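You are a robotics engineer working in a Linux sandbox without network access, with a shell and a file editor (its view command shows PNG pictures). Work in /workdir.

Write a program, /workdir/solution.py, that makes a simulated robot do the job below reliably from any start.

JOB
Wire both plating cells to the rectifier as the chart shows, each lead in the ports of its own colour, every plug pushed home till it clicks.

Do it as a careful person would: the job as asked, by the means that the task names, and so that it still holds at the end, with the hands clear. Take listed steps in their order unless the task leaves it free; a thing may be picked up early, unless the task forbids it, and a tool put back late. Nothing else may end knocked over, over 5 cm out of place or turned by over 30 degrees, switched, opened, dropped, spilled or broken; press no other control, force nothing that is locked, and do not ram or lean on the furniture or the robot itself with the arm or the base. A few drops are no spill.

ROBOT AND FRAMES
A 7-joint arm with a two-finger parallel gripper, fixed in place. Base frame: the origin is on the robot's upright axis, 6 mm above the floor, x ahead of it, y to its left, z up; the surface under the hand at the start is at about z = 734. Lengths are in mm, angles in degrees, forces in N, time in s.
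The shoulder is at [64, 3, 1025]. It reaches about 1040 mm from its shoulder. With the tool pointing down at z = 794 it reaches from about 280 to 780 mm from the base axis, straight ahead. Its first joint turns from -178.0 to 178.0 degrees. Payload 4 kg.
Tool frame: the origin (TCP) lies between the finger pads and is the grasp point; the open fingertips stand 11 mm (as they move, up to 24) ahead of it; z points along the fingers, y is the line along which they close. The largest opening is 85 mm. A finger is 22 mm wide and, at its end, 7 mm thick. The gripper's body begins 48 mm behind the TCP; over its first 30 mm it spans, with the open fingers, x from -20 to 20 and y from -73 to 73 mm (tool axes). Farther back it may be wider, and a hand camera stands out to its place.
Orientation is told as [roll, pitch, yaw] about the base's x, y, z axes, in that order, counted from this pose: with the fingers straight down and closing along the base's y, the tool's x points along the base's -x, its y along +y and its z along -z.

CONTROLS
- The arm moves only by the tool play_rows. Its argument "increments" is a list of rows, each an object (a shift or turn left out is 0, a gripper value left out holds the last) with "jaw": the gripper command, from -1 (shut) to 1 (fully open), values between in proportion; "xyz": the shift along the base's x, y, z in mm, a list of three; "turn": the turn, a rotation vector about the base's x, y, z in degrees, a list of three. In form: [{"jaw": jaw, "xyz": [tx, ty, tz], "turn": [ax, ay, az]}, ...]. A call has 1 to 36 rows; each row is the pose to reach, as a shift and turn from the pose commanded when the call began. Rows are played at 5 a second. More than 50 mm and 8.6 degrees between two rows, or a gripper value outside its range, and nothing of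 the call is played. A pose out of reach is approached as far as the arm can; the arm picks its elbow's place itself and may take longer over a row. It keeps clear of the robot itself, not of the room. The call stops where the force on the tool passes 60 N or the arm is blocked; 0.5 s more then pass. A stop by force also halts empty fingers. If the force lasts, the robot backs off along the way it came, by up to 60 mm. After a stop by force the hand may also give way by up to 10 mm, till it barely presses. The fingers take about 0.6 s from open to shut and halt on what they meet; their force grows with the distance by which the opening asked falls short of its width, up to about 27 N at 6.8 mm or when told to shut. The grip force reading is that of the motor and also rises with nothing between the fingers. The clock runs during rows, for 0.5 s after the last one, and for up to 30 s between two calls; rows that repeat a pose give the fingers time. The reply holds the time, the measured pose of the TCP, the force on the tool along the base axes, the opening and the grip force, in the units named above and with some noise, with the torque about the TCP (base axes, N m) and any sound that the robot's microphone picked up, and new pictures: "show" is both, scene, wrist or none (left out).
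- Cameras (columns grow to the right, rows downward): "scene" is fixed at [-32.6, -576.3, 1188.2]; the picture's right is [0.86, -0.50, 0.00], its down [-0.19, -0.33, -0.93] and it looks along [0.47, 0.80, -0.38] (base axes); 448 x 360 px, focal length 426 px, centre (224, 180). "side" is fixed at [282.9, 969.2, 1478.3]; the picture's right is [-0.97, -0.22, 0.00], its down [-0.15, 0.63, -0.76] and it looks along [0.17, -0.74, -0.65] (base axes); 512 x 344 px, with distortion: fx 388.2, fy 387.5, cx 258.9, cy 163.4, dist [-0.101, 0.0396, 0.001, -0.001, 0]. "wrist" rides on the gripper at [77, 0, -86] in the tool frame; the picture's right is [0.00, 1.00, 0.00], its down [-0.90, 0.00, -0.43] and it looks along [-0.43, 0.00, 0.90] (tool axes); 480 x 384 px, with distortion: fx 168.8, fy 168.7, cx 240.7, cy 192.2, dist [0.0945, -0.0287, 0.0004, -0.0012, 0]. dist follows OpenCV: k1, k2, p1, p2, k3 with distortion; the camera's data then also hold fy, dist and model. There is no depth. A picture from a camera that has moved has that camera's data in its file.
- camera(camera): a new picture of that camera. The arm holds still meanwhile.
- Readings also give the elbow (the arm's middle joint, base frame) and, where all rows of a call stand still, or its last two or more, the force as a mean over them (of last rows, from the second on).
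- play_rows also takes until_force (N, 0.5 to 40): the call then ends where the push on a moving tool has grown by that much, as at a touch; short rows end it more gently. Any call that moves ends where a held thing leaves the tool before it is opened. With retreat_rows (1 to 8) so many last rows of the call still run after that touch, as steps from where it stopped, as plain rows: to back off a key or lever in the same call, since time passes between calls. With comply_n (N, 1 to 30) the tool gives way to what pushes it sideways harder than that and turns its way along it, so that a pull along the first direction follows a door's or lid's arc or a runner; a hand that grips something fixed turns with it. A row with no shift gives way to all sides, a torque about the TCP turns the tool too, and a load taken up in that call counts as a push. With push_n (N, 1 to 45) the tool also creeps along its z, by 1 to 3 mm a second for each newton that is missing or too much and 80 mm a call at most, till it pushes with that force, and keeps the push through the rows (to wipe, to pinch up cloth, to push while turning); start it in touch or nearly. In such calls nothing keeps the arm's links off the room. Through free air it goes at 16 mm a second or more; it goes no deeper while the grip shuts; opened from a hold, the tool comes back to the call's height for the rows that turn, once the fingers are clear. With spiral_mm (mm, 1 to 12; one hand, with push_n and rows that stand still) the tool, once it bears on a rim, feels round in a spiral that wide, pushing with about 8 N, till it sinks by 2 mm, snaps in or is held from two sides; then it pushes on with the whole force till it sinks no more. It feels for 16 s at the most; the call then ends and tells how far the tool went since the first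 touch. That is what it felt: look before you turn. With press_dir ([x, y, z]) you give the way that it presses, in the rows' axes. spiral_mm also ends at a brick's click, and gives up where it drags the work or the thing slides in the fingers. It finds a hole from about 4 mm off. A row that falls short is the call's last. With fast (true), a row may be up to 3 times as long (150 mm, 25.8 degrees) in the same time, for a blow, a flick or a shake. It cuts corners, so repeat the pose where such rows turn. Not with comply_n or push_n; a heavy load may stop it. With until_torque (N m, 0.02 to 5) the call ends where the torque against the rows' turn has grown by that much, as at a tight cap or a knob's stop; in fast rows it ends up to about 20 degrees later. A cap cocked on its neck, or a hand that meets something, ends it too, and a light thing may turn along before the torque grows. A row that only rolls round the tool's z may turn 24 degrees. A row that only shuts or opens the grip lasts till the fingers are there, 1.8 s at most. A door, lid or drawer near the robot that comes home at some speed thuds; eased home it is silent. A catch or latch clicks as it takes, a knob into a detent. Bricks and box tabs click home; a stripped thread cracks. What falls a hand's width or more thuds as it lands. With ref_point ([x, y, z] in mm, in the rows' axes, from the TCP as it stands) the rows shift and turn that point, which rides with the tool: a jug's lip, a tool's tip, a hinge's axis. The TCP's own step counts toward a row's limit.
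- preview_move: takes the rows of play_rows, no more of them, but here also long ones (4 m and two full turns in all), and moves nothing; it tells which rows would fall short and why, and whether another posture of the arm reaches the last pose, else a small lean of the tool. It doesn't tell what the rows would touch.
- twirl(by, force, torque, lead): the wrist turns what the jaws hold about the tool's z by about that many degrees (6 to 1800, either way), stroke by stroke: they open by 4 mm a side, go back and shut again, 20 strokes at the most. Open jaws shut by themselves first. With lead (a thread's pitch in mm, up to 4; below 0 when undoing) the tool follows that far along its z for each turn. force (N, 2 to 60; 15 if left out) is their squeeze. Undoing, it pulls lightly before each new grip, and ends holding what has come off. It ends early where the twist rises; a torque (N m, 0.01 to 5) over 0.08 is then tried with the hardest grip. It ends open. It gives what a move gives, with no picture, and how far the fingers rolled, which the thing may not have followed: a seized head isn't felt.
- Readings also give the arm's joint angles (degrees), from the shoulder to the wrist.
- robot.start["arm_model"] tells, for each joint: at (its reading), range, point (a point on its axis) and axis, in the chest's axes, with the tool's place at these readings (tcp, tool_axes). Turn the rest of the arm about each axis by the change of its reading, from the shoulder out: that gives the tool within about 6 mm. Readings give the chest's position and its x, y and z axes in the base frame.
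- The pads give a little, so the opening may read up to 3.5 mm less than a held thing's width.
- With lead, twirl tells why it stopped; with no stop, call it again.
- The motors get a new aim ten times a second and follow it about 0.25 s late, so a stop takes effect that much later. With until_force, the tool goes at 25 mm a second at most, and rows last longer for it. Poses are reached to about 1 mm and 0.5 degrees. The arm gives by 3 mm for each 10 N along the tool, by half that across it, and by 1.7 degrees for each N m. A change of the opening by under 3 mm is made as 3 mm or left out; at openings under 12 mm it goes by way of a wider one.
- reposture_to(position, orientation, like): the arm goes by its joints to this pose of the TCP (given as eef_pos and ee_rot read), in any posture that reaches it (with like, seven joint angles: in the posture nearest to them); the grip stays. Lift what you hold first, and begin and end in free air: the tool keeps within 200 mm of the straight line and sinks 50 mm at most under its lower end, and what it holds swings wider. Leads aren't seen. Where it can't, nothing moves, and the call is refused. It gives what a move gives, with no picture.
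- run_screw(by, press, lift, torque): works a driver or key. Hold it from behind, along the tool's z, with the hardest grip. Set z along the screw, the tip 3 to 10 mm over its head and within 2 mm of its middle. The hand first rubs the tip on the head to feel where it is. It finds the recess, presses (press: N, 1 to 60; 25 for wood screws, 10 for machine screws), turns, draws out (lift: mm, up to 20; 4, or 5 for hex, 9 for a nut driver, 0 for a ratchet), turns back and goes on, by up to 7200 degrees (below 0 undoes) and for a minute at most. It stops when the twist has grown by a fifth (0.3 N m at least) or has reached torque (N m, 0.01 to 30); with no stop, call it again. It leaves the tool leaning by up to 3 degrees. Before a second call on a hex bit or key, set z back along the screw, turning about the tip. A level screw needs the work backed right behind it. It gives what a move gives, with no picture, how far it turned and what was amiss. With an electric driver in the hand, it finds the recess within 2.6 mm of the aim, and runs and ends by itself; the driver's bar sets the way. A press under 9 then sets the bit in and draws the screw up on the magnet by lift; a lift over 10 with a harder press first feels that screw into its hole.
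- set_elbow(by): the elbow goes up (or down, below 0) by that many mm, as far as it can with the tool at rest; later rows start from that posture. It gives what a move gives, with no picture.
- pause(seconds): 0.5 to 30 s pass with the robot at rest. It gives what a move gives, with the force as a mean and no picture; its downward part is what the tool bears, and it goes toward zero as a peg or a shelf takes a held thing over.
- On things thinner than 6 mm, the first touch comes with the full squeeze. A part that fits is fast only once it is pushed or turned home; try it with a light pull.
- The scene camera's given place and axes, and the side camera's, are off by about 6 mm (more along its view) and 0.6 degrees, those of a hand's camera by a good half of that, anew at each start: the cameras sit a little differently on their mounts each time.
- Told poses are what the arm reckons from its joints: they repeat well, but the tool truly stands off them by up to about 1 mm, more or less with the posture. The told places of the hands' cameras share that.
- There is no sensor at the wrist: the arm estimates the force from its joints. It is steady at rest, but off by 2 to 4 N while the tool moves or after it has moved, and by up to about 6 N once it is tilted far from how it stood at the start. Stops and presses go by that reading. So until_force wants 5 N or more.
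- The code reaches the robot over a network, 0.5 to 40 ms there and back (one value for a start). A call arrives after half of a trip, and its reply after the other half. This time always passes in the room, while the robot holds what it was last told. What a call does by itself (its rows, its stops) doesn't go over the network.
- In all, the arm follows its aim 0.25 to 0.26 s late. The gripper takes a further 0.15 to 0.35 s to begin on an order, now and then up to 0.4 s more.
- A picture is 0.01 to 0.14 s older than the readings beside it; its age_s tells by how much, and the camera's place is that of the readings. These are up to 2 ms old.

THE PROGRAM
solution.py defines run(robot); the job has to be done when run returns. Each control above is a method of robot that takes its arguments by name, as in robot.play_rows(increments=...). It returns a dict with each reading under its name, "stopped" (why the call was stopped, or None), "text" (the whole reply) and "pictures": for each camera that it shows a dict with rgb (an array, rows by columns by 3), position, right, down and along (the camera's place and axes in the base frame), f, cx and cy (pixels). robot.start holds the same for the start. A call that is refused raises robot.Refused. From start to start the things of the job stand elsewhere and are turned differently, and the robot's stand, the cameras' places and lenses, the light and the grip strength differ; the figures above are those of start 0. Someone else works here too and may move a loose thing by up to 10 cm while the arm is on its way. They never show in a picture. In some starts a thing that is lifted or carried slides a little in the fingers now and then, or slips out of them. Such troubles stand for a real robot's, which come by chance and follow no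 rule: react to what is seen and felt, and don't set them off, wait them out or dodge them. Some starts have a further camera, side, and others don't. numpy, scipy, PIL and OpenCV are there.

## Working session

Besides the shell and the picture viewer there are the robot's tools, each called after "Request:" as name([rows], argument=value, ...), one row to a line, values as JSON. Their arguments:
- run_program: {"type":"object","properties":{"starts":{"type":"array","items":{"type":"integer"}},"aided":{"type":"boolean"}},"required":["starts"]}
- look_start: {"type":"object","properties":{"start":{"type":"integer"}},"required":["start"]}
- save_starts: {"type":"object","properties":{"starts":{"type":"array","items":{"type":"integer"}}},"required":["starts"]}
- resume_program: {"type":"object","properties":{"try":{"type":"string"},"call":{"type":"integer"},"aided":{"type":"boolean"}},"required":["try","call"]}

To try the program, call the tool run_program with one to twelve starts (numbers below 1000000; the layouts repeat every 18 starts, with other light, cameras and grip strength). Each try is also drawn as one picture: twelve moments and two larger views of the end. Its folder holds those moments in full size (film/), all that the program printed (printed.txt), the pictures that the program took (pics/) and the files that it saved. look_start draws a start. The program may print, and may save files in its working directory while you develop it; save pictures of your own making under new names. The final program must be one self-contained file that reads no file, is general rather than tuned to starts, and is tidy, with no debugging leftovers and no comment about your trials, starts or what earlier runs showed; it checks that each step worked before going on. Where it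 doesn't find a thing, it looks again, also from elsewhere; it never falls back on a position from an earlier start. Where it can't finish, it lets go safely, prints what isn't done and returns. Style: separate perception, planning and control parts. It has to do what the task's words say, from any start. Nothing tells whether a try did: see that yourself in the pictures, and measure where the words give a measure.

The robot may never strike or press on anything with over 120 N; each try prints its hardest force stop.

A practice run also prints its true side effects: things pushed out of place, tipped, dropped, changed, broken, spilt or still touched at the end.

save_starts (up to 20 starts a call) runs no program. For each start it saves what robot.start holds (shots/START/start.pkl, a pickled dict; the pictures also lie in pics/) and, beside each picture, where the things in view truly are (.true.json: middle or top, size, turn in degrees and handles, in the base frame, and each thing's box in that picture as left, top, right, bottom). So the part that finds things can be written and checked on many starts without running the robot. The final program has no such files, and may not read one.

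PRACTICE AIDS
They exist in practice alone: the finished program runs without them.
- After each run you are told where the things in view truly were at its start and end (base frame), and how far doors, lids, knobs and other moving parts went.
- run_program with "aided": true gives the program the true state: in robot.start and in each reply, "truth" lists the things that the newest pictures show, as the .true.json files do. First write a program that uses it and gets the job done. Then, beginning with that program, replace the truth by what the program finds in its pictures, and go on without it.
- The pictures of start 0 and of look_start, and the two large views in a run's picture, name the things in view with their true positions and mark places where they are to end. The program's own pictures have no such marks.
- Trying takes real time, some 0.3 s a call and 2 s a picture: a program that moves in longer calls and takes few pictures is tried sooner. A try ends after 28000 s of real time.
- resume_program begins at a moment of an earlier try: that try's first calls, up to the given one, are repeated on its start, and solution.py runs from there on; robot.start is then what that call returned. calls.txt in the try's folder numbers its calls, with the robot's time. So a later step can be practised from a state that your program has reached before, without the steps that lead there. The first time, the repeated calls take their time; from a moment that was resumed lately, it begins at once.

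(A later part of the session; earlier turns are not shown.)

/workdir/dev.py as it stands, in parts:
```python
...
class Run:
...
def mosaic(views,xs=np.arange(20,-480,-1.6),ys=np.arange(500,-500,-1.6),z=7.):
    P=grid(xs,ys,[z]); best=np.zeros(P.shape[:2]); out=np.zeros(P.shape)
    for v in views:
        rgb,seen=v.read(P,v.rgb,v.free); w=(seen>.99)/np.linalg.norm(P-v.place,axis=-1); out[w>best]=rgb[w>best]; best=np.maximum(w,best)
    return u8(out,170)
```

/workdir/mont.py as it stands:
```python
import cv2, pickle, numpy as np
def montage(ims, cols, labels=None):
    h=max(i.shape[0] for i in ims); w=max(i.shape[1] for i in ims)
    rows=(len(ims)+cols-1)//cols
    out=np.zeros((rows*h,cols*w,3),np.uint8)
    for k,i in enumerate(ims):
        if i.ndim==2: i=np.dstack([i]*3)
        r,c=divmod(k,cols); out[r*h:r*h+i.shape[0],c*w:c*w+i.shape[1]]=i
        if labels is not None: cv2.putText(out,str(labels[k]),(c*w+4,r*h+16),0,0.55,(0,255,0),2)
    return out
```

```bash
cd /workdir && cat src/60_arm.py src/65_hand.py src/70_job.py exp/harness.py mk.sh
```

```text
# ======================================================================================
# Control
# ======================================================================================

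class Arm:
    """Moves the hand through bench-frame poses and keeps the latest readings."""

    ROWS_PER_CALL = 36

    def __init__(self, robot, bench):
        self.robot, self.bench = robot, bench
        self.shoulder_in_base = np.add(robot.start["chest position"], robot.start["arm_model"]["point"][1])
        self.clicks = self.pops = 0                  # plugs heard to go home, and to come out
        self._note(robot.start)
        self._aim_at_measured()

    def _note(self, reply):
        self.reply = reply
        heard = str(reply.get("heard"))
        self.clicks += "snap" in heard or "click" in heard
        self.pops += "pop" in heard

    def _measured(self):
        turn = Rotation.from_euler("xyz", self.reply["ee_rot"], degrees=True).as_matrix()
        return np.array(self.reply["eef_pos"], float), turn @ TOOL_DOWN

    def _aim_at_measured(self):
        self.aim = self._measured()

    def _in_base(self, pose):
        return self.bench.frame.outward(pose.tcp), about_z(self.bench.frame.yaw) @ pose.axes

    def _in_bench(self, tcp, axes):
        turn = Rotation.from_matrix(about_z(-self.bench.frame.yaw) @ axes @ TOOL_DOWN)
        _, pitch, yaw = turn.as_euler("xyz", degrees=True)
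        return Pose(self.bench.frame.inward(tcp), yaw, -pitch)

    @property
    def pose(self):
        return self._in_bench(*self._measured())

    @property
    def aimed_pose(self):
        return self._in_bench(*self.aim)

    @property
    def shoulder(self):
        return self.bench.frame.inward(self.shoulder_in_base)

    @property
    def force(self):
        return np.array(self.reply["contact_force"], float) @ about_z(self.bench.frame.yaw)

    @property
    def opening(self):
        return float(self.reply["width"])

    @property
    def why_stopped(self):
        return str(self.reply["stopped"] or "out of reach").split(" (")[0]

    def look(self):
        picture = self.robot.camera(camera="wrist")["pictures"]["wrist"]
        return View(picture, self.bench, self._measured(), self.opening)

    def _rows(self, poses, opening=None):
        rows = []
        for tcp, axes in map(self._in_base, poses):
            turn = Rotation.from_matrix(axes @ self.aim[1].T).as_rotvec(degrees=True)
            rows.append({"xyz": (tcp - self.aim[0]).tolist(), "turn": turn.tolist()})
            if opening is not None:
                rows[-1]["jaw"] = 2.0 * opening / FULL_OPENING - 1.0
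        return rows

    def spaced(self, waypoints, step):
        """Poses from the present aim through the waypoints, no more than a step apart."""
        stops = [self.aimed_pose, *waypoints]
        legs = [(a, b) for a, b in zip(stops, stops[1:])
                if not np.allclose([*a.tcp, a.yaw, a.lean], [*b.tcp, b.yaw, b.lean], atol=0.05)]
        return [pose for a, b in legs for pose in a.steps_to(b, step, 7.0)] or [stops[-1]]

    def play(self, waypoints, step=35.0, opening=None, dwell=0, **options):
        """Go through the waypoints; False if the arm stopped or fell short on the way."""
        poses = self.spaced(waypoints, step) + [waypoints[-1]] * dwell
        for first in range(0, len(poses), self.ROWS_PER_CALL):
            part = poses[first:first + self.ROWS_PER_CALL]
            self._note(self.robot.play_rows(increments=self._rows(part, opening), **options))
            if self.reply["stopped"] or "out of reach" in self.reply["text"]:
                self._aim_at_measured()
                return False
            self.aim = self._in_base(part[-1])
        return True

    def move(self, *waypoints, **options):
        if not self.play(waypoints, **options):
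            raise Trouble(f"the arm did not get through: {self.why_stopped}")

    def take_posture(self, pose, like):
        tcp, axes = self._in_base(pose)
        angles = Rotation.from_matrix(axes @ TOOL_DOWN).as_euler("xyz", degrees=True)
        try:
            self._note(self.robot.reposture_to(position=tcp.tolist(), orientation=angles.tolist(), like=like))
        except self.robot.Refused:
            return False
        self._aim_at_measured()
        return not self.reply["stopped"]



class Hand:
    """Takes plugs and cords, carries them, pushes plugs home and lets go."""

    OPEN, ASTRIDE, ON_CORD = 24.0, 7.0, 2.5                  # openings; a cord is not squeezed flat
    TOUCH, SNAG, PROBE, PUSH = 8.0, 12.0, 17.0, 40.0         # forces
    YIELD = 0.25                   # mm for each newton of side load on a pin
    BEHIND = Grip(20.0, -37.0, 0.0, 20.0)
    HOME = PIN_TIP - PLUG_HALF_LENGTH
    INSIDE = 4.5                   # a pin that went so deep is in its hole, even if the plug is held a little off
    SEARCH = ((0, 0), (0, 2), (0, -2), (2, 1), (-2, 1), (0, 4), (2, -1), (-2, -1),
              (0, 6), (0, -4), (2, 3), (-2, 3), (0, 8), (0, -6))       # to the left, up

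    def __init__(self, arm):
        self.arm = arm
        self.pin = None            # tool-frame place of the held plug's pin tip
        self.taken_at = None       # the pose in which that plug lay on the bench
        self._begin_push()

    @property
    def room(self):
        return Room(self.arm.bench, self.arm.shoulder)

    def travel(self, pose, opening=OPEN):
        self.arm.move(*self.room.way_over(self.arm.aimed_pose, pose), step=48.0, opening=opening)

    def _set_opening(self, opening):
        self.arm.play([self.arm.aimed_pose], opening=opening, dwell=3)

    def _lower(self, pose):
        """Lower the hand to a pose, stopping at a touch; how far it stayed above it."""
        if not self.arm.play([pose], step=5.0, until_force=self.TOUCH):
            self.arm.play([pose.at_height(self.arm.pose.tcp[2] + 0.5)])
        return self.arm.pose.tcp[2] - pose.tcp[2]

    def _grasp(self, pose, opening):
        self.arm.move(pose.shifted(45.0 * UP))
        if self._lower(pose) > 4.5:
            raise Trouble("the fingers came down on something")
        self._set_opening(opening)

    def _holds_plug(self):
        return abs(self.arm.opening - 2 * PLUG_HALF_WIDTH) < 2.0

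    def _check_hold(self):
        if not self._holds_plug():
            raise Trouble(f"the fingers stand {self.arm.opening:.1f} mm apart, which is not a plug's width")

    def _lead_along(self, *waypoints):
        """Move what is held slowly; if the cord catches, give it slack again."""
        track = self.arm.spaced(waypoints, 5.0)
        if not self.arm.play(waypoints, step=5.0, until_force=self.SNAG):
            why = self.arm.why_stopped
            reached = np.argmin([np.linalg.norm(pose.tcp - self.arm.pose.tcp) for pose in track])
            self.arm.play(track[reached::-1][:8], step=5.0)
            raise Trouble(f"the lead could not be moved: {why}")

    def shift(self, step):
        self._grasp(step.way[0], self.ON_CORD if step.link else 0.0)
        if self.arm.opening > 2 * PLUG_HALF_WIDTH + 2.0:
            raise Trouble("the fingers caught more than one thing")
        self._lead_along(*step.way[1:-1])
        self._lower(step.way[-1])

    def take(self, plug, grip, draw_back):
        self._grasp(grip.pose(plug.frame), 0.0)
        self._check_hold()
        pose = self.arm.pose
        self.pin = (plug.frame.outward([PIN_TIP, 0.0, 0.0]) - pose.tcp) @ pose.axes * [1, 0, 1]
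        if draw_back:
            self._lead_along(self.arm.aimed_pose.shifted(2.0 * UP - draw_back * ahead(pose.yaw)))
        self.taken_at = Pose(self.arm.pose.tcp, pose.yaw, pose.lean)

    def _with_pin_at(self, port, depth, aside=(0.0, 0.0)):
        pose = Pose(port.place + [depth, *aside], 0.0, self.taken_at.lean)
        return pose.shifted(-pose.axes @ self.pin)

    def _pin_from(self, port):
        pose = self.arm.pose
        return pose.tcp + pose.axes @ self.pin - port.place

    def _carry(self, end, lane=0.0):
        height = CARRY_HEIGHT - (end.axes @ self.pin)[2]
        lifted = self.arm.aimed_pose.at_height(height)
        self._lead_along(lifted, *self.room.way_round(lifted, end.at_height(height), self.pin[None], lane), end)

    def carry_to(self, port, lane):
        self._carry(self._with_pin_at(port, -STAND_OFF), lane)
        self._check_hold()

    def _advance(self, distance, force):
        self.arm.play([self.arm.aimed_pose.shifted(distance * ahead(0.0))], step=1.5, until_force=force)

    def _begin_push(self):
        self.idle_force, self.clicks_before = self.arm.force, self.arm.clicks

    def _clicked(self):
        return self.arm.clicks > self.clicks_before

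    def _try_pin(self, port, aside):
        """How deep the pin goes at that place beside the port's middle."""
        self.arm.move(self._with_pin_at(port, -6.0, aside), step=4.0)
        self.arm.move(self.arm.aimed_pose.shifted([0.0, *(aside - self._pin_from(port)[1:])]))
        self._begin_push()
        self._advance(self.HOME + 4.0, self.PROBE)
        print("probe", aside, self._pin_from(port), self.arm.force)
        self._check_hold()
        return self._pin_from(port)[0]

    def find_hole(self, port):
        """Try the pin on the port's middle, then around it, until it sinks in."""
        depths = {}
        for aside in self.SEARCH:
            depths[aside] = self._try_pin(port, aside)
            if depths[aside] > min(self.INSIDE, min(depths.values()) + self.INSIDE) or self._clicked():
                return
            if depths[aside] < max(depths.values()) - self.INSIDE:
                self._try_pin(port, max(depths, key=depths.get))
                return
        raise Trouble(f"the pin did not find the {port}")

    def _push(self, most):
        """Push on in short steps, yielding sideways, until the click or until the force or the way is used up."""
        start = self.arm.pose
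        for _ in range(14):
            load = self.arm.force - self.idle_force
            if self._clicked() or -load[0] > self.PUSH or self.arm.pose.tcp[0] > start.tcp[0] + most:
                break
            self.arm.play([self.arm.aimed_pose.shifted([3.0, *(self.YIELD * load[1:])])], step=1.5)
            print("push", self.arm.pose.tcp - start.tcp, self.arm.force - self.idle_force, self._clicked())
        self.arm.play([Pose(self.arm.pose.tcp - ahead(0.0), 0.0, start.lean)], step=3.0)
        return self._clicked()

    def press(self, port):
        """Push a plug that sticks in a port by its shoulders, the fingers astride its cord; True at a click."""
        pose = self.BEHIND.pose(port.seat)
        self._set_opening(self.BEHIND.opening)
        self._lead_along(pose.at_height(max(pose.tcp[2], self.arm.pose.tcp[2])), pose)
        self._set_opening(self.ASTRIDE)
        self._begin_push()
        return self._push(self.HOME)

    def push_home(self, port):
        """Push the held plug home; one that does not click is drawn out again if it comes."""
        taken_at, self.taken_at, port.wired = self.taken_at, None, True
        port.clicked = self._push(self.HOME + 5.0 - self._pin_from(port)[0]) or self.press(port)
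        if not port.clicked:
            self.taken_at = taken_at
            self._set_opening(self.OPEN)
            self.arm.play([self._with_pin_at(port, self.HOME - 3.0)], step=5.0, until_force=self.TOUCH)
            self._set_opening(0.0)
            self._advance(-self.HOME - STAND_OFF, self.PUSH)
            if self._holds_plug() and self._pin_from(port)[0] < 0.0:
                port.wired = False
                raise Trouble(f"the plug did not click in the {port}")
            self.taken_at = None

    def put_back(self):
        """Lay a plug that is still held where it was taken from, or failing that below the hand."""
        try:
            self._lead_along(self.arm.aimed_pose.shifted(-STAND_OFF * ahead(0.0)))
            self._carry(self.taken_at.shifted(15.0 * UP))
        except Trouble as trouble:
            print(f"Laying the plug down here: {trouble}.")
        self._lower(self.arm.aimed_pose.at_height(self.taken_at.tcp[2] + 1.0))

    def let_go(self):
        """Lay down what is held, open the fingers and lift the hand clear."""
        if self.taken_at and self.arm.opening > CORD_RADIUS:
            self.put_back()
        self.taken_at = None
        pose = self.arm.aimed_pose
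        for opening in (self.OPEN, 2 * self.OPEN) if pose.tcp[2] < 85.0 else ():
            self._set_opening(opening)
            if self.arm.play([pose.at_height(95.0)], step=5.0, until_force=self.SNAG):
                break
            self.arm.play([pose], step=5.0, until_force=self.TOUCH)


# ======================================================================================
# The job
# ======================================================================================

class Job:
    MOST_STEPS, MOST_SETBACKS = 60, 12
    WORK_HEADING = 22.0            # the bench is looked for here first
    PANEL_VIEWS = ((260, 0, 22), (250, 35, 15), (240, -35, 25), (205, 0, 25))      # distance, heading, lean
    SURVEY_SPOTS = ((-70, -380), (-70, -125), (-70, 125), (-70, 380),
                    (-230, 380), (-230, 125), (-230, -125), (-230, -380))
    SURVEY_CHANGES = ((0.0, 1.0), (15.0, 1.25), (-15.0, 0.8))                      # heading, spread

    def __init__(self, robot):
        self.bench = Bench(Frame(ROUGH_BENCH_Z * UP))
        self.arm = Arm(robot, self.bench)
        self.hand = Hand(self.arm)

    def _over_shoulder(self, heading, distance, height, lean):
        return Pose(self.arm.shoulder * [1, 1, 0] + distance * ahead(heading) + height * UP, heading, lean)

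    def take_work_posture(self):
        """Flip the wrist, so that the hand can turn far to both sides."""
        heading = self.WORK_HEADING
        like = [heading - 40, 40, -80, 90, -130, -80, -40]
        for distance, height, lean in ((390, 340, 10), (470, 300, 35), (480, 260, 45), (420, 260, 35)):
            pose = self._over_shoulder(heading, distance, height, lean)
            if self.arm.take_posture(pose, like) or self.arm.play([pose]) and self.arm.take_posture(pose, like):
                return

    def find_station(self):
        for turn in (0, -25, 25, -55, 55):
            self.arm.move(self._over_shoulder(self.WORK_HEADING + turn, 470, 340, 25), opening=FULL_OPENING)
            found = find_rectifier(self.arm.look())
            if found:
                self.bench.frame = Frame(self.bench.frame.outward(found.origin), self.bench.frame.yaw + found.yaw)
                feet = [np.array([*CELL_SEARCH_AT, 0.0]) * [1, side, 1] for side in (1, -1)]
                self.bench.units = [Unit(np.zeros(3), RECTIFIER_PORTS, RECTIFIER_BOXES),
                                    *[Unit(foot, CELL_PORTS, CELL_BOXES) for foot in feet]]
                return
        raise Trouble("the rectifier was not found")

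    def measure_ports(self):
        views, sightings = [], []
        for unit in self.bench.units:
            for distance, heading, lean in self.PANEL_VIEWS:
                pose = self.hand.room.viewpoint(unit.foot + PORT_HEIGHT * UP, distance, heading, lean)
                if pose:
                    self.hand.travel(pose, FULL_OPENING)
                    views.append(self.arm.look())
                    known = any(sighting[1] is unit for sighting in sightings)
                    sightings += sight_ports(views[-1], unit, 10 if known else 40)
                if sightings:
                    adjust_bench(self.bench, sightings)
        sightings = [each for view in views for unit in self.bench.units for each in sight_ports(view, unit, 0)]
        if len(sightings) < 30 or adjust_bench(self.bench, sightings, sight_fingertips(views)) > 1.0:
            raise Trouble("the ports could not be measured")
        self.bench.ports = read_ports(self.bench, sightings)
        print("bench", len(sightings), self.bench.frame, self.bench.mount)

    def survey(self, setbacks):
        """Look over the bench and find the leads; after a setback, from other places and farther to the sides."""
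        heading, spread = self.SURVEY_CHANGES[setbacks % len(self.SURVEY_CHANGES)]
        spots = np.array(self.SURVEY_SPOTS) * [1.0, spread]
        views = []
        for x, y in np.roll(spots, -np.linalg.norm(spots - self.arm.pose.tcp[:2], axis=1).argmin(), axis=0):
            pose = self.hand.room.viewpoint([x, y, 0.0], 325.0, heading, 0.0)
            if pose:
                self.hand.travel(pose)
                views.append(self.arm.look())
        lead_map = LeadMap(views)
        for port in self.bench.ports:
            if port.wired and looks_empty(lead_map, port):
                print(f"There is no plug in the {port} any more.")
                port.wired = port.clicked = False
        return [lead for colour in COLOURS for lead in find_leads(
            lead_map, colour, [port for port in self.bench.ports if port.wired and port.colour == colour])]

    def approach(self, plug, pose, opening, check):
        """Go over a grip and, if asked, check from there that the plug still lies where it was seen."""
        self.hand.travel(pose.shifted(LOOK_HEIGHT * UP), opening)
        if check:
            seen = fit_plug([lead_evidence(self.arm.look())], plug.colour, plug.frame)
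            print("close", round(seen.score, 2), plug.frame.inward(seen.place), round(seen.frame.yaw - plug.frame.yaw))
            if seen.score < 0.25 or (np.abs(plug.frame.inward(seen.place)[:2]) > [10.0, 5.0]).any():
                raise Trouble(f"the {plug.colour} plug is no longer where it was seen")

    def carry_out(self, step):
        if isinstance(step, Shift):
            self.bench.attempts.append(step.way[0].tcp)
            self.approach(step.plug, step.way[0], step.grip.opening, check=False)
            self.hand.shift(step)
        else:
            self.bench.attempts.append(step.plug.place)
            self.approach(step.plug, step.grip.pose(step.plug.frame), step.grip.opening, check=True)
            self.hand.take(step.plug, step.grip, step.draw_back)
            self.hand.carry_to(step.port, step.lane)
            self.hand.find_hole(step.port)
            self.hand.push_home(step.port)
            self.bench.attempts.pop()

    def press_loose_plugs(self):
        """If a plug was heard to come out but all still sit in their ports, press them until it clicks again."""
        for port in sorted(self.bench.ports, key=lambda port: port.clicked):
            if port.wired and self.arm.clicks - self.arm.pops < sum(port.wired for port in self.bench.ports):
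                try:
                    self.hand.travel(Hand.BEHIND.pose(port.seat).shifted(35.0 * UP))
                    port.clicked |= self.hand.press(port)
                except Trouble as trouble:
                    print(f"The plug in the {port} could not be pressed: {trouble}.")
                self.hand.let_go()

    def wire(self):
        setbacks = 0
        for _ in range(self.MOST_STEPS):
            try:
                leads = self.survey(setbacks)
                if all(port.wired for port in self.bench.ports):
                    return self.press_loose_plugs()
                self.carry_out(plan_step(leads, self.hand.room))
                setbacks = 0
            except Trouble as trouble:
                print(f"Trying again: {trouble}.")
                setbacks += 1
            self.hand.let_go()
            if setbacks > self.MOST_SETBACKS:
                raise Trouble("too many steps in a row failed")


def run(robot):
    job = Job(robot)
    try:
        job.take_work_posture()
        job.find_station()
        job.measure_ports()
        job.wire()
    except Trouble as trouble:
        print(f"Stopped: {trouble}.")
    empty = [str(port) for port in job.bench.ports if not port.wired]
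    print("Not wired: " + ", ".join(empty) if empty else "All twelve plugs are home.")


# ---- development harness (not part of the final program) ----
import pickle as _pk, time as _tm, builtins as _bi, copy as _cp, traceback as _tb
class _Rec:
    def __init__(s, robot):
        s._r=robot; s.start=robot.start; s.Refused=robot.Refused; s.log=[('start',{},robot.start)]; s.f=open('trace.txt','w'); s.notes=[]
    def __getattr__(s, name):
        def call(**kw):
            try: rep=getattr(s._r,name)(**kw)
            except s.Refused as e:
                s.log.append((name,kw,('refused',str(e)))); print(len(s.log)-1,name,'REFUSED',e,file=s.f); raise
            s.log.append((name,kw,rep))
            if 'eef_pos' in rep:
                extra={k:v for k,v in rep.items() if k not in('t','eef_pos','ee_rot','contact_force','ft_torque','width','grasp_force','joint angles','elbow','chest position','chest axes','pictures','text','truth','arm_model','stopped','mean force') and not k.startswith(('joints allow','stopped in'))}
                print(len(s.log)-1,rep['t'],{k:v for k,v in kw.items() if k not in('increments','press_dir','position','orientation','like')} or '',rep['eef_pos'],rep['ee_rot'],'F',rep['contact_force'],'w',rep['width'],rep['grasp_force'],'q',[round(x) for x in rep['joint angles']],(rep['stopped'] or '')[:70],extra or '',file=s.f,flush=True)
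            else: print(len(s.log)-1,name,file=s.f,flush=True)
            return rep
        return call
_run=run; _plan=plan_step; _R=[]
def plan_step(leads,room,*a):
    r=_R[0]; step=None
    try: step=_plan(leads,room,*a)
    finally:
        r.notes.append((len(r.log),_plain(room.bench),[[(p.colour,p.frame.origin,p.frame.yaw,p.score,room.bench.ports.index(p.port) if p.port else None,p.cord) for p in l] for l in leads]))
        print('leads',' '.join('%s[%s]'%(l[0].colour[0],' '.join('W%d'%p.place[1] if p.port else '%d,%d,%d:%.1f'%(*p.place[:2],p.frame.yaw,p.score) for p in l)) for l in leads))
    s=step; p=s.plug; h='%s(%d,%d,%d)'%(p.colour[0],*p.place[:2],p.frame.yaw); g=' g%d/%d/%d'%(s.grip.lean,s.grip.along,s.grip.above_bench)
    print('STEP',len(r.notes)-1,h+'>%d'%s.port.place[1]+('L%d'%s.lane if s.lane else '')+('D' if s.draw_back else '')+g if isinstance(s,PlugIn) else 'SHIFT '+h+'k%d(%d,%d)>(%d,%d,%+d)'%(s.link,*s.way[0].tcp[:2],*s.way[-1].tcp[:2],s.way[-1].yaw-s.way[0].yaw)+g)
    return step
def _plain(b): return (b.frame.origin,b.frame.yaw,b.mount,[u.foot for u in b.units],[(p.place,p.colour,p.metal,p.unit,p.wired) for p in b.ports])
def run(robot):
    global print
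    np.set_printoptions(precision=1,suppress=True,linewidth=170)
    r=_Rec(robot); _R.append(r); t0=_tm.time(); Job.MOST_STEPS=_MOST
    def print(*a,**k):
        if 'file' in k: return _bi.print(*a,**k)
        _bi.print('##',*a,file=r.f,flush=True)
        if str(a[0])[:1].isupper() and not str(a[0])[:2].isupper(): _bi.print(len(r.log),*a)
    try: _run(r)
    except Exception: _bi.print(_tb.format_exc()[-700:])
    finally:
        _pk.dump(r.log,open('log.pkl','wb')); _pk.dump(r.notes,open('notes.pkl','wb')); _bi.print('steps',len(r.notes),'real',round(_tm.time()-t0),'cpu',round(_tm.process_time()))
#!/bin/sh
cd /workdir; cat src/*.py exp/harness.py > solution.py; echo "_MOST=${1:-22}" >> solution.py; python -m py_compile solution.py
```

```bash
cd /workdir && cat dev.py steps.py st.sh tr.sh layouts.py t9.py ed.py; ls; ls runs | tail -20
```

```text
import glob, pickle, json, sys, cv2, numpy as np, time
from mont import montage
np.set_printoptions(precision=2,suppress=True,linewidth=170)
for _f in sorted(glob.glob('/workdir/src/*.py')): exec(compile(open(_f).read(),_f,'exec'),globals())
def log(name): return pickle.load(open(glob.glob(f'/workdir/runs/{name}/log.pkl')[0],'rb'))
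def views_of(L,bench):
    out=[];w=85;last=None
    for i,(n,kw,r) in enumerate(L):
        if isinstance(r,tuple): continue
        if 'width' in r: w=r['width'];last=r
        if n=='camera' and 'wrist' in r['pictures']:
            v=View(r['pictures']['wrist'],bench,(np.array(last['eef_pos']),Rotation.from_euler('xyz',last['ee_rot'],degrees=True).as_matrix()@TOOL_DOWN),w); v.call=i; v.truth=r.get('truth'); v.reply=last; out.append(v)
    return out
def u8(x,g=150): 
    x=np.clip(np.asarray(x,float)*g,0,255).astype(np.uint8); return np.ascontiguousarray(x[...,::-1]) if x.ndim==3 else x
def big(x,k): return cv2.resize(x,None,fx=k,fy=k,interpolation=cv2.INTER_CUBIC)
def calib(name,nv=12):
    L=log(name); bench=Bench(Frame(ROUGH_BENCH_Z*UP)); V=views_of(L,bench)
    f=find_rectifier(V[0]); bench.frame=Frame(bench.frame.outward(f.origin),f.yaw)
    bench.units=[Unit(np.zeros(3),RECTIFIER_PORTS,RECTIFIER_BOXES)]+[Unit(np.array([-80,s*260.,0]),CELL_PORTS,CELL_BOXES) for s in (1,-1)]
    S=[]
    for i,v in enumerate(V[1:1+nv]):
        S+=sight_ports(v,bench.units[i//4],40 if i%4==0 else 10)
        if S: adjust_bench(bench,S)
    S=[s for v in V[1:1+nv] for u in bench.units for s in sight_ports(v,u,0)]
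    return L,bench,V,S,adjust_bench(bench,S)

def known(name):
    o,y,m=pickle.load(open('calib.pkl','rb'))[name]; bench=Bench(Frame(o,y),m)
    bench.units=[Unit(np.zeros(3),RECTIFIER_PORTS,RECTIFIER_BOXES)]+[Unit(np.array([-80,s*260.,0]),CELL_PORTS,CELL_BOXES) for s in (1,-1)]
    return bench,views_of(log(name),bench)

def show_map(m,leads,k=1):
    e=m.cords; im=np.clip(255*(1-e[...,0:1]*[1,1,0]-np.maximum(e[...,1:2],.6*m.plugs[...,1:2])*[1,1,1]-e[...,2:3]*[1,.3,.1]),0,255).astype(np.uint8)[::-1,::-1].copy()
    im=big(im,k)
    def px(p):
        c=np.moveaxis(m._cells(np.asarray(p)),0,-1); return np.round(((np.array(e.shape[:2])-.5-c)*k-.5)[...,::-1]).astype(np.int32)
    for a,b in leads:
        cv2.polylines(im,[px(a.cord)],False,(255,128,0),1)
        for p in (a,b): cv2.arrowedLine(im,px(p.tail),px(p.frame.outward([31,0,0])),(0,200,0) if p.score>.4 else (255,0,255),1,tipLength=.3)
    show_map.px=px
    return im
def truth_plugs(bench,V):
    T={tuple(np.round(np.array(t['centre'])/3)):t for v in V for t in v.truth or [] if 'plug' in t['name']}.values()
    return [Frame(bench.frame.inward(t['centre'])-3*ahead(t['yaw']+90-bench.frame.yaw),t['yaw']+90-bench.frame.yaw) for t in T]
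def err(p,T):
    if not T: return ''
    q=min(T,key=lambda f:np.linalg.norm(f.origin-p.place)); d=q.inward(p.place)
    return '(%.1f %.1f %.0f)'%(d[0],d[1],wrap(p.frame.yaw-q.yaw)) if np.linalg.norm(d)<20 else '(?)'

class Run:
    def __init__(s,name):
        s.dir=glob.glob(f'/workdir/runs/{name}')[0]; s.L=log(name); s.notes=pickle.load(open(s.dir+'/notes.pkl','rb'))
        s.bench=s.bench_at(0); s.V=views_of(s.L,s.bench); s.shoulder=s.bench.frame.inward(np.add(s.L[0][2]['chest position'],s.L[0][2]['arm_model']['point'][1]))
    def bench_at(s,k):
        o,y,m,feet,ports=s.notes[k][1]; b=Bench(Frame(o,y),m)
        b.units=[Unit(feet[0],RECTIFIER_PORTS,RECTIFIER_BOXES)]+[Unit(f,CELL_PORTS,CELL_BOXES) for f in feet[1:]]
        b.ports=[Port(*p) for p in ports]; return b
    def survey(s,k):
        if len(s.notes[k])>3: return [v for v in s.V if v.call in s.notes[k][3]]
        return [v for v in s.V if v.call<s.notes[k][0]][-8:]
    def leads(s,k,b=None):
        b=b or s.bench_at(k); out=[]
        for l in s.notes[k][2]:
            a,c=[Plug(c,Frame(o,y),sc,None if p is None else b.ports[p],None,cord) for c,o,y,sc,p,cord in l]; a.partner,c.partner=c,a; out.append((a,c))
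        return out
    def view(s,call): return min(s.V,key=lambda v:abs(v.call-call))
def mosaic(views,xs=np.arange(20,-480,-1.6),ys=np.arange(500,-500,-1.6),z=7.):
    P=grid(xs,ys,[z]); best=np.zeros(P.shape[:2]); out=np.zeros(P.shape)
    for v in views:
        rgb,seen=v.read(P,v.rgb,v.free); w=(seen>.99)/np.linalg.norm(P-v.place,axis=-1); out[w>best]=rgb[w>best]; best=np.maximum(w,best)
    return u8(out,170)
from dev import *
r=Run(sys.argv[1]); ks=[int(a) for a in sys.argv[3:]] or range(len(r.notes)); ims=[]
import re
lab={int(l.split()[2]):' '.join(l.split()[2:])[:60] for l in open(r.dir+'/trace.txt') if l.startswith('## STEP')}
px=lambda p:np.round(np.stack([(500-np.asarray(p)[...,1])/1.6,(20-np.asarray(p)[...,0])/1.6],-1)).astype(np.int32)
for k in ks:
    im=mosaic(r.survey(k))
    for a,b in r.leads(k):
        for q in px(a.cord)[::2]: cv2.circle(im,q,1,(255,128,0),-1)
        for p in (a,b):
            if not p.port: cv2.arrowedLine(im,px(p.place),px(p.frame.outward([45,0,0])),(0,200,0) if p.score>.45 else (255,0,255),1,tipLength=.3)
    ims.append(im)
cv2.imwrite(f'v/{sys.argv[2]}.png',montage(ims,3,[lab.get(k,k) for k in ks]))
#!/bin/sh
grep -E "^## (STEP|Trying|There|Laying|The )" /workdir/runs/$1/trace.txt | sed 's/^## STEP //; s/^## Trying again: /!! /' | cut -c1-62 | tr '\n' '|'; echo
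#!/bin/sh
# tr.sh run from to
awk -v a=$2 -v b=$3 '/^[0-9]/{n=$1} n>=a&&n<=b' /workdir/runs/$1/trace.txt | grep -v '^## leads\|camera$' | sed "s/the force on the tool changed by as much as was[^{]*/TOUCH/; s/{'until_force': \([0-9]*\)[.0-9]*}/uf\1/; s/stopped in //; s/, / /g; s/np.float64//g; s/\([0-9]\.[0-9]\)[0-9]*/\1/g; s/ q \[[^]]*\]//; s/'stops so far[^}]*//" | cut -c1-170
from dev import *
import os
def first_leads():
    if os.path.exists('first.pkl'): return pickle.load(open('first.pkl','rb'))
    out={}
    for d in sorted(glob.glob('runs/00[78]_*')):
        n=int(d.split('start')[1]); name=d[5:]
        if os.path.exists(d+'/notes.pkl'):
            r=Run(name)
            if r.notes: out[n]=(r.notes[0],r.shoulder)
    pickle.dump(out,open('first.pkl','wb')); return out
class First(Run):
    def __init__(s,n): note,s.shoulder=first_leads()[n]; s.notes=[note]; s.bench=s.bench_at(0)
COL={'red':(40,40,220),'black':(0,0,0),'yellow':(0,190,230)}
def draw(bench,leads,k=2.2,shoulder=None):
    im=np.full((int(560/k),int(1200/k),3),235,np.uint8)
    px=lambda p:np.round(np.stack([(600-np.asarray(p)[...,1])/k,(40-np.asarray(p)[...,0])/k],-1)).astype(np.int32)
    for lo,hi in bench.boxes[:2]+bench.boxes[5:6]: cv2.rectangle(im,px(lo),px(hi),(170,170,170),-1)
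    cv2.line(im,px([-400,600]),px([-400,-600]),(150,150,150))
    for p in bench.ports: cv2.circle(im,px(p.place),4,COL[p.colour],-1)
    for a,b in leads:
        cv2.polylines(im,[px(a.cord)],False,COL[a.colour],2,cv2.LINE_AA)
        for p in (a,b):
            cv2.fillConvexPoly(im,px(p.frame.outward([[-15,-7,0],[15,-7,0],[15,7,0],[-15,7,0]])),COL[a.colour]); cv2.line(im,px(p.tail),px(p.frame.outward([31,0,0])),COL[a.colour],2)
    if shoulder is not None: cv2.circle(im,px(shoulder),6,(255,0,0),-1)
    draw.px=px
    return im
if __name__=='__main__':
    ims=[];ns=sorted(first_leads())
    for n in ns: r=First(n); ims.append(draw(r.bench,r.leads(0),shoulder=r.shoulder)); print(n,r.shoulder.round(),end='')
    cv2.imwrite('v/a.png',montage(ims,3,ns))
from layouts import *
def describe(s):
    p=s.plug; h='%s(%d,%d,%d)'%(p.colour[0],*p.place[:2],p.frame.yaw)
    if isinstance(s,PlugIn): return h+'>%d'%s.port.place[1]+('L%d'%s.lane if s.lane else '')+('D' if s.draw_back else '')
    return 'SHIFT'+h+'k%d a%d>(%d,%d,%+d)'%(s.link,s.grip.along,*s.way[-1].tcp[:2],s.way[-1].yaw-s.way[0].yaw)
def play(n,ims=None):
    r=First(n); b=r.bench; leads=r.leads(0,b); out=[]
    for k in range(25):
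        if all(p.wired for p in b.ports): break
        room=Room(b,r.shoulder); t=time.time()
        try: s=plan_step(leads,room)
        except Trouble as e: out.append('X'); continue
        out.append(describe(s)+'[%.0fs]'%(time.time()-t))
        if ims is not None: ims.append((draw(b,leads),out[-1]))
        if isinstance(s,PlugIn): res=s.result; s.port.wired=True
        else: res=predict(s.plug,s.link,[s.way[0],s.way[-1]])[0]; b.attempts.append(s.way[0].tcp)
        leads=[l if s.plug not in l else (res,res.partner) for l in leads]
    print(n,len(out),' '.join(out))
if __name__=='__main__':
    ims=[]
    for n in map(int,sys.argv[1:]): ims=[]; play(n,ims)
    cv2.imwrite('v/a.png',montage([i[0] for i in ims],3,[i[1] for i in ims]))
def sub(f,a,b):
    import glob
    f=glob.glob(f'/workdir/src/{f}*')[0] if f[0].isdigit() else f
    s=open(f).read(); assert s.count(a)==1,(f,a,s.count(a)); open(f,'w').write(s.replace(a,b))
P.pkl
__pycache__
calib.pkl
dev.py
ed.py
exp
first.pkl
held.py
layouts.py
mk.sh
mont.py
pics
runs
shots
solution.py
src
st.sh
start0
steps.py
t1.py
t2.py
t3.py
t4.py
t5.py
t6.py
t7.py
t8.py
t9.py
tr.sh
trans.pkl
trans.py
util.py
v
008_start14
008_start15
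008_start2
008_start3
008_start7
009_start2
010_start15
011_start15
012_start18
012_start20
012_start22
012_start23
012_start24
012_start25
012_start26
012_start27
012_start28
012_start29
012_start30
012_start32
```

```bash
cd /workdir && ls runs/012_start28 runs/012_start28/film | head -40; python - <<'E'
from dev import *
r=Run('012_start28'); 
V=r.V[-8:]
cv2.imwrite('v/a.png',mosaic(V,np.arange(20,-420,-1.0),np.arange(480,-480,-1.0),z=25.))
E
./st.sh 012_start28
```

```text
runs/012_start28:
calls.txt
film
film.png
log.pkl
notes.pkl
pics
printed.txt
solution.py
trace.txt

runs/012_start28/film:
00_0s.png
01_37s.png
02_63s.png
03_103s.png
04_146s.png
05_188s.png
06_248s.png
07_317s.png
08_400s.png
09_501s.png
10_629s.png
11_773s.png
0 b(-192,-147,10)>-70 g20/-4/1|1 y(-84,-24,-38)>-215 g20/-4/1|2 y(-133,-91,0)>-110 g20/-4/1|3 r(-148,-309,-35)>-30L-230 g20/-4/1|4 b(-169,-241,-89)>-303 g20/-4/1|5 r(-224,-277,-97)>-259 g20/-4/1|6 r(-186,63,-36)>30 g20/-4/1|7 y(-173,175,-6)>110L-230 g20/-4/1|8 r(-118,136,32)>215 g20/-4/1|9 y(-156,250,57)>259 g20/-4/1|10 b(-149,313,16)>70 g20/-4/1|11 b(-176,334,84)>303 g20/-4/1|
```

View /workdir/v/a.png

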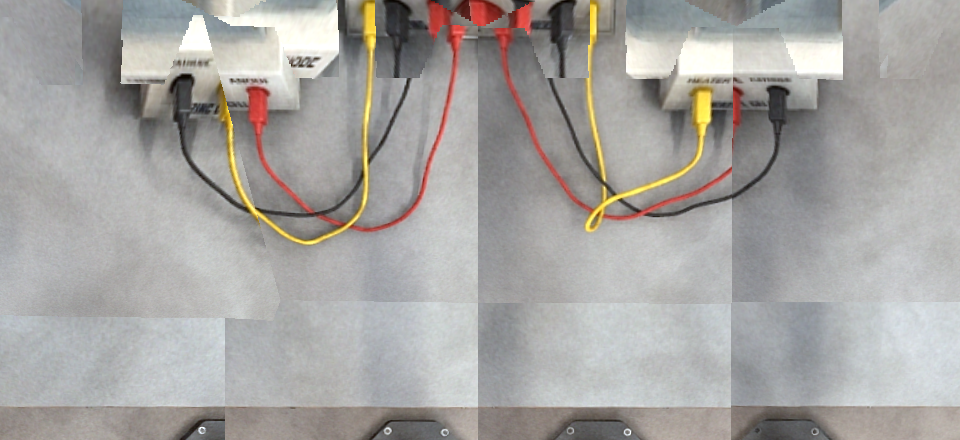

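```bash
cd /workdir && ./st.sh 012_start22; python steps.py 012_start22 a 0 5 6 7 8 9 10 11 12; ./st.sh 012_start20; python steps.py 012_start20 b 0 6 7 8 9 10 11 12 14
```

```text
0 y(-61,53,-4)>110L-310 g20/-4/1|1 b(-298,190,-5)>70 g20/-4/1|2 b(-269,278,102)>304 g20/-4/1|3 b(-181,-232,-10)>-304 g20/-4/1|4 r(-60,13,-8)>216 g20/-4/1|5 y(-139,-64,3)>-216L-230 g20/-4/1|6 r(-79,-42,-12)>30 g20/-4/1|7 SHIFT y(-114,67,61)k2(-141,19)>(-176,-40,+0) g0/0/0|8 b(-163,-154,25)>-70 g20/-4/1|9 r(-209,-306,10)>-30L-230 g20/-4/1|10 r(-219,-284,-83)>-260 g20/-4/1|11 y(-143,16,57)>-110D g12/-4/1|12 SHIFT y(-66,131,-53)k6(-171,206)>(-159,244,+0) g0/0/0|13 SHIFT y(-64,157,-58)k6(-159,242)>(-179,208,+0) g0/0/0|14 SHIFT y(-58,159,-37)k6(-180,209)>(-153,238,+0) g0/0/0|!! the fingers came down on something.|15 SHIFT y(-56,159,-35)k6(-178,207)>(-152,237,+0) g0/0/0|!! the lead could not be moved: stopped in row 7: the held thi|16 SHIFT y(-49,160,-28)k4(-151,198)>(-105,146,+0) g38/0/0|!! the fingers came down on something.|17 SHIFT y(-50,160,-29)k4(-142,195)>(-146,155,+0) g12/0/0|!! the fingers came down on something.|18 SHIFT y(-48,158,-28)k4(-151,195)>(-104,143,+0) g38/0/0|!! the fingers came down on something.|19 SHIFT y(-50,160,-26)k4(-143,193)>(-130,155,+0) g12/0/0|!! the fingers came down on something.|20 SHIFT y(-51,159,-27)k4(-143,193)>(-148,153,+0) g12/0/0|!! the fingers came down on something.|21 SHIFT y(-48,158,-26)k4(-146,191)>(-120,162,+0) g25/0/0|22 SHIFT y(-17,147,-9)k6(-154,175)>(-141,137,+0) g12/0/0|23 SHIFT y(-11,146,-7)k8(-176,169)>(-139,152,+0) g0/0/0|!! the fingers came down on something.|
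0 r(-56,-50,30)>30L-310D g20/-4/1|1 b(-141,-247,5)>-304 g20/-4/1|2 y(-212,218,30)>260 g20/-4/1|3 y(-165,148,-17)>110 g20/-4/1|4 y(-147,-111,-6)>-216L-230 g20/-4/1|5 b(-146,-166,18)>-70 g20/-4/1|6 b(-194,286,-7)>70 g20/-4/1|7 b(-178,334,81)>304 g20/-4/1|8 SHIFT r(-163,-2,-137)k0(-155,4)>(-85,4,+0) g0/10/1|9 SHIFT r(-95,-3,-144)k0(-98,-5)>(-137,2,-40) g0/-4/1|10 SHIFT r(-82,-34,-163)k0(-79,-33)>(-83,6,+110) g0/3/1|11 y(-154,-57,34)>-110 g20/-4/1|12 r(-148,-426,-3)>-260L-230 g20/-4/1|13 SHIFT r(-75,0,-61)k0(-81,10)>(-138,-30,+0) g38/4/1|!! the fingers caught more than one thing.|14 r(-185,-326,-87)>-30 g20/-4/1|!! no lead was found for the empty ports.|!! no lead was found for the empty ports.|!! no lead was found for the empty ports.|!! no lead was found for the empty ports.|19 SHIFT r(-134,-280,-80)k10(-83,-80)>(-136,10,+0) g0/0/0|!! the lead could not be moved: stopped in row 7: the force on|!! no lead was found for the empty ports.|!! no lead was found for the empty ports.|!! no lead was found for the empty ports.|!! no lead was found for the empty ports.|
```

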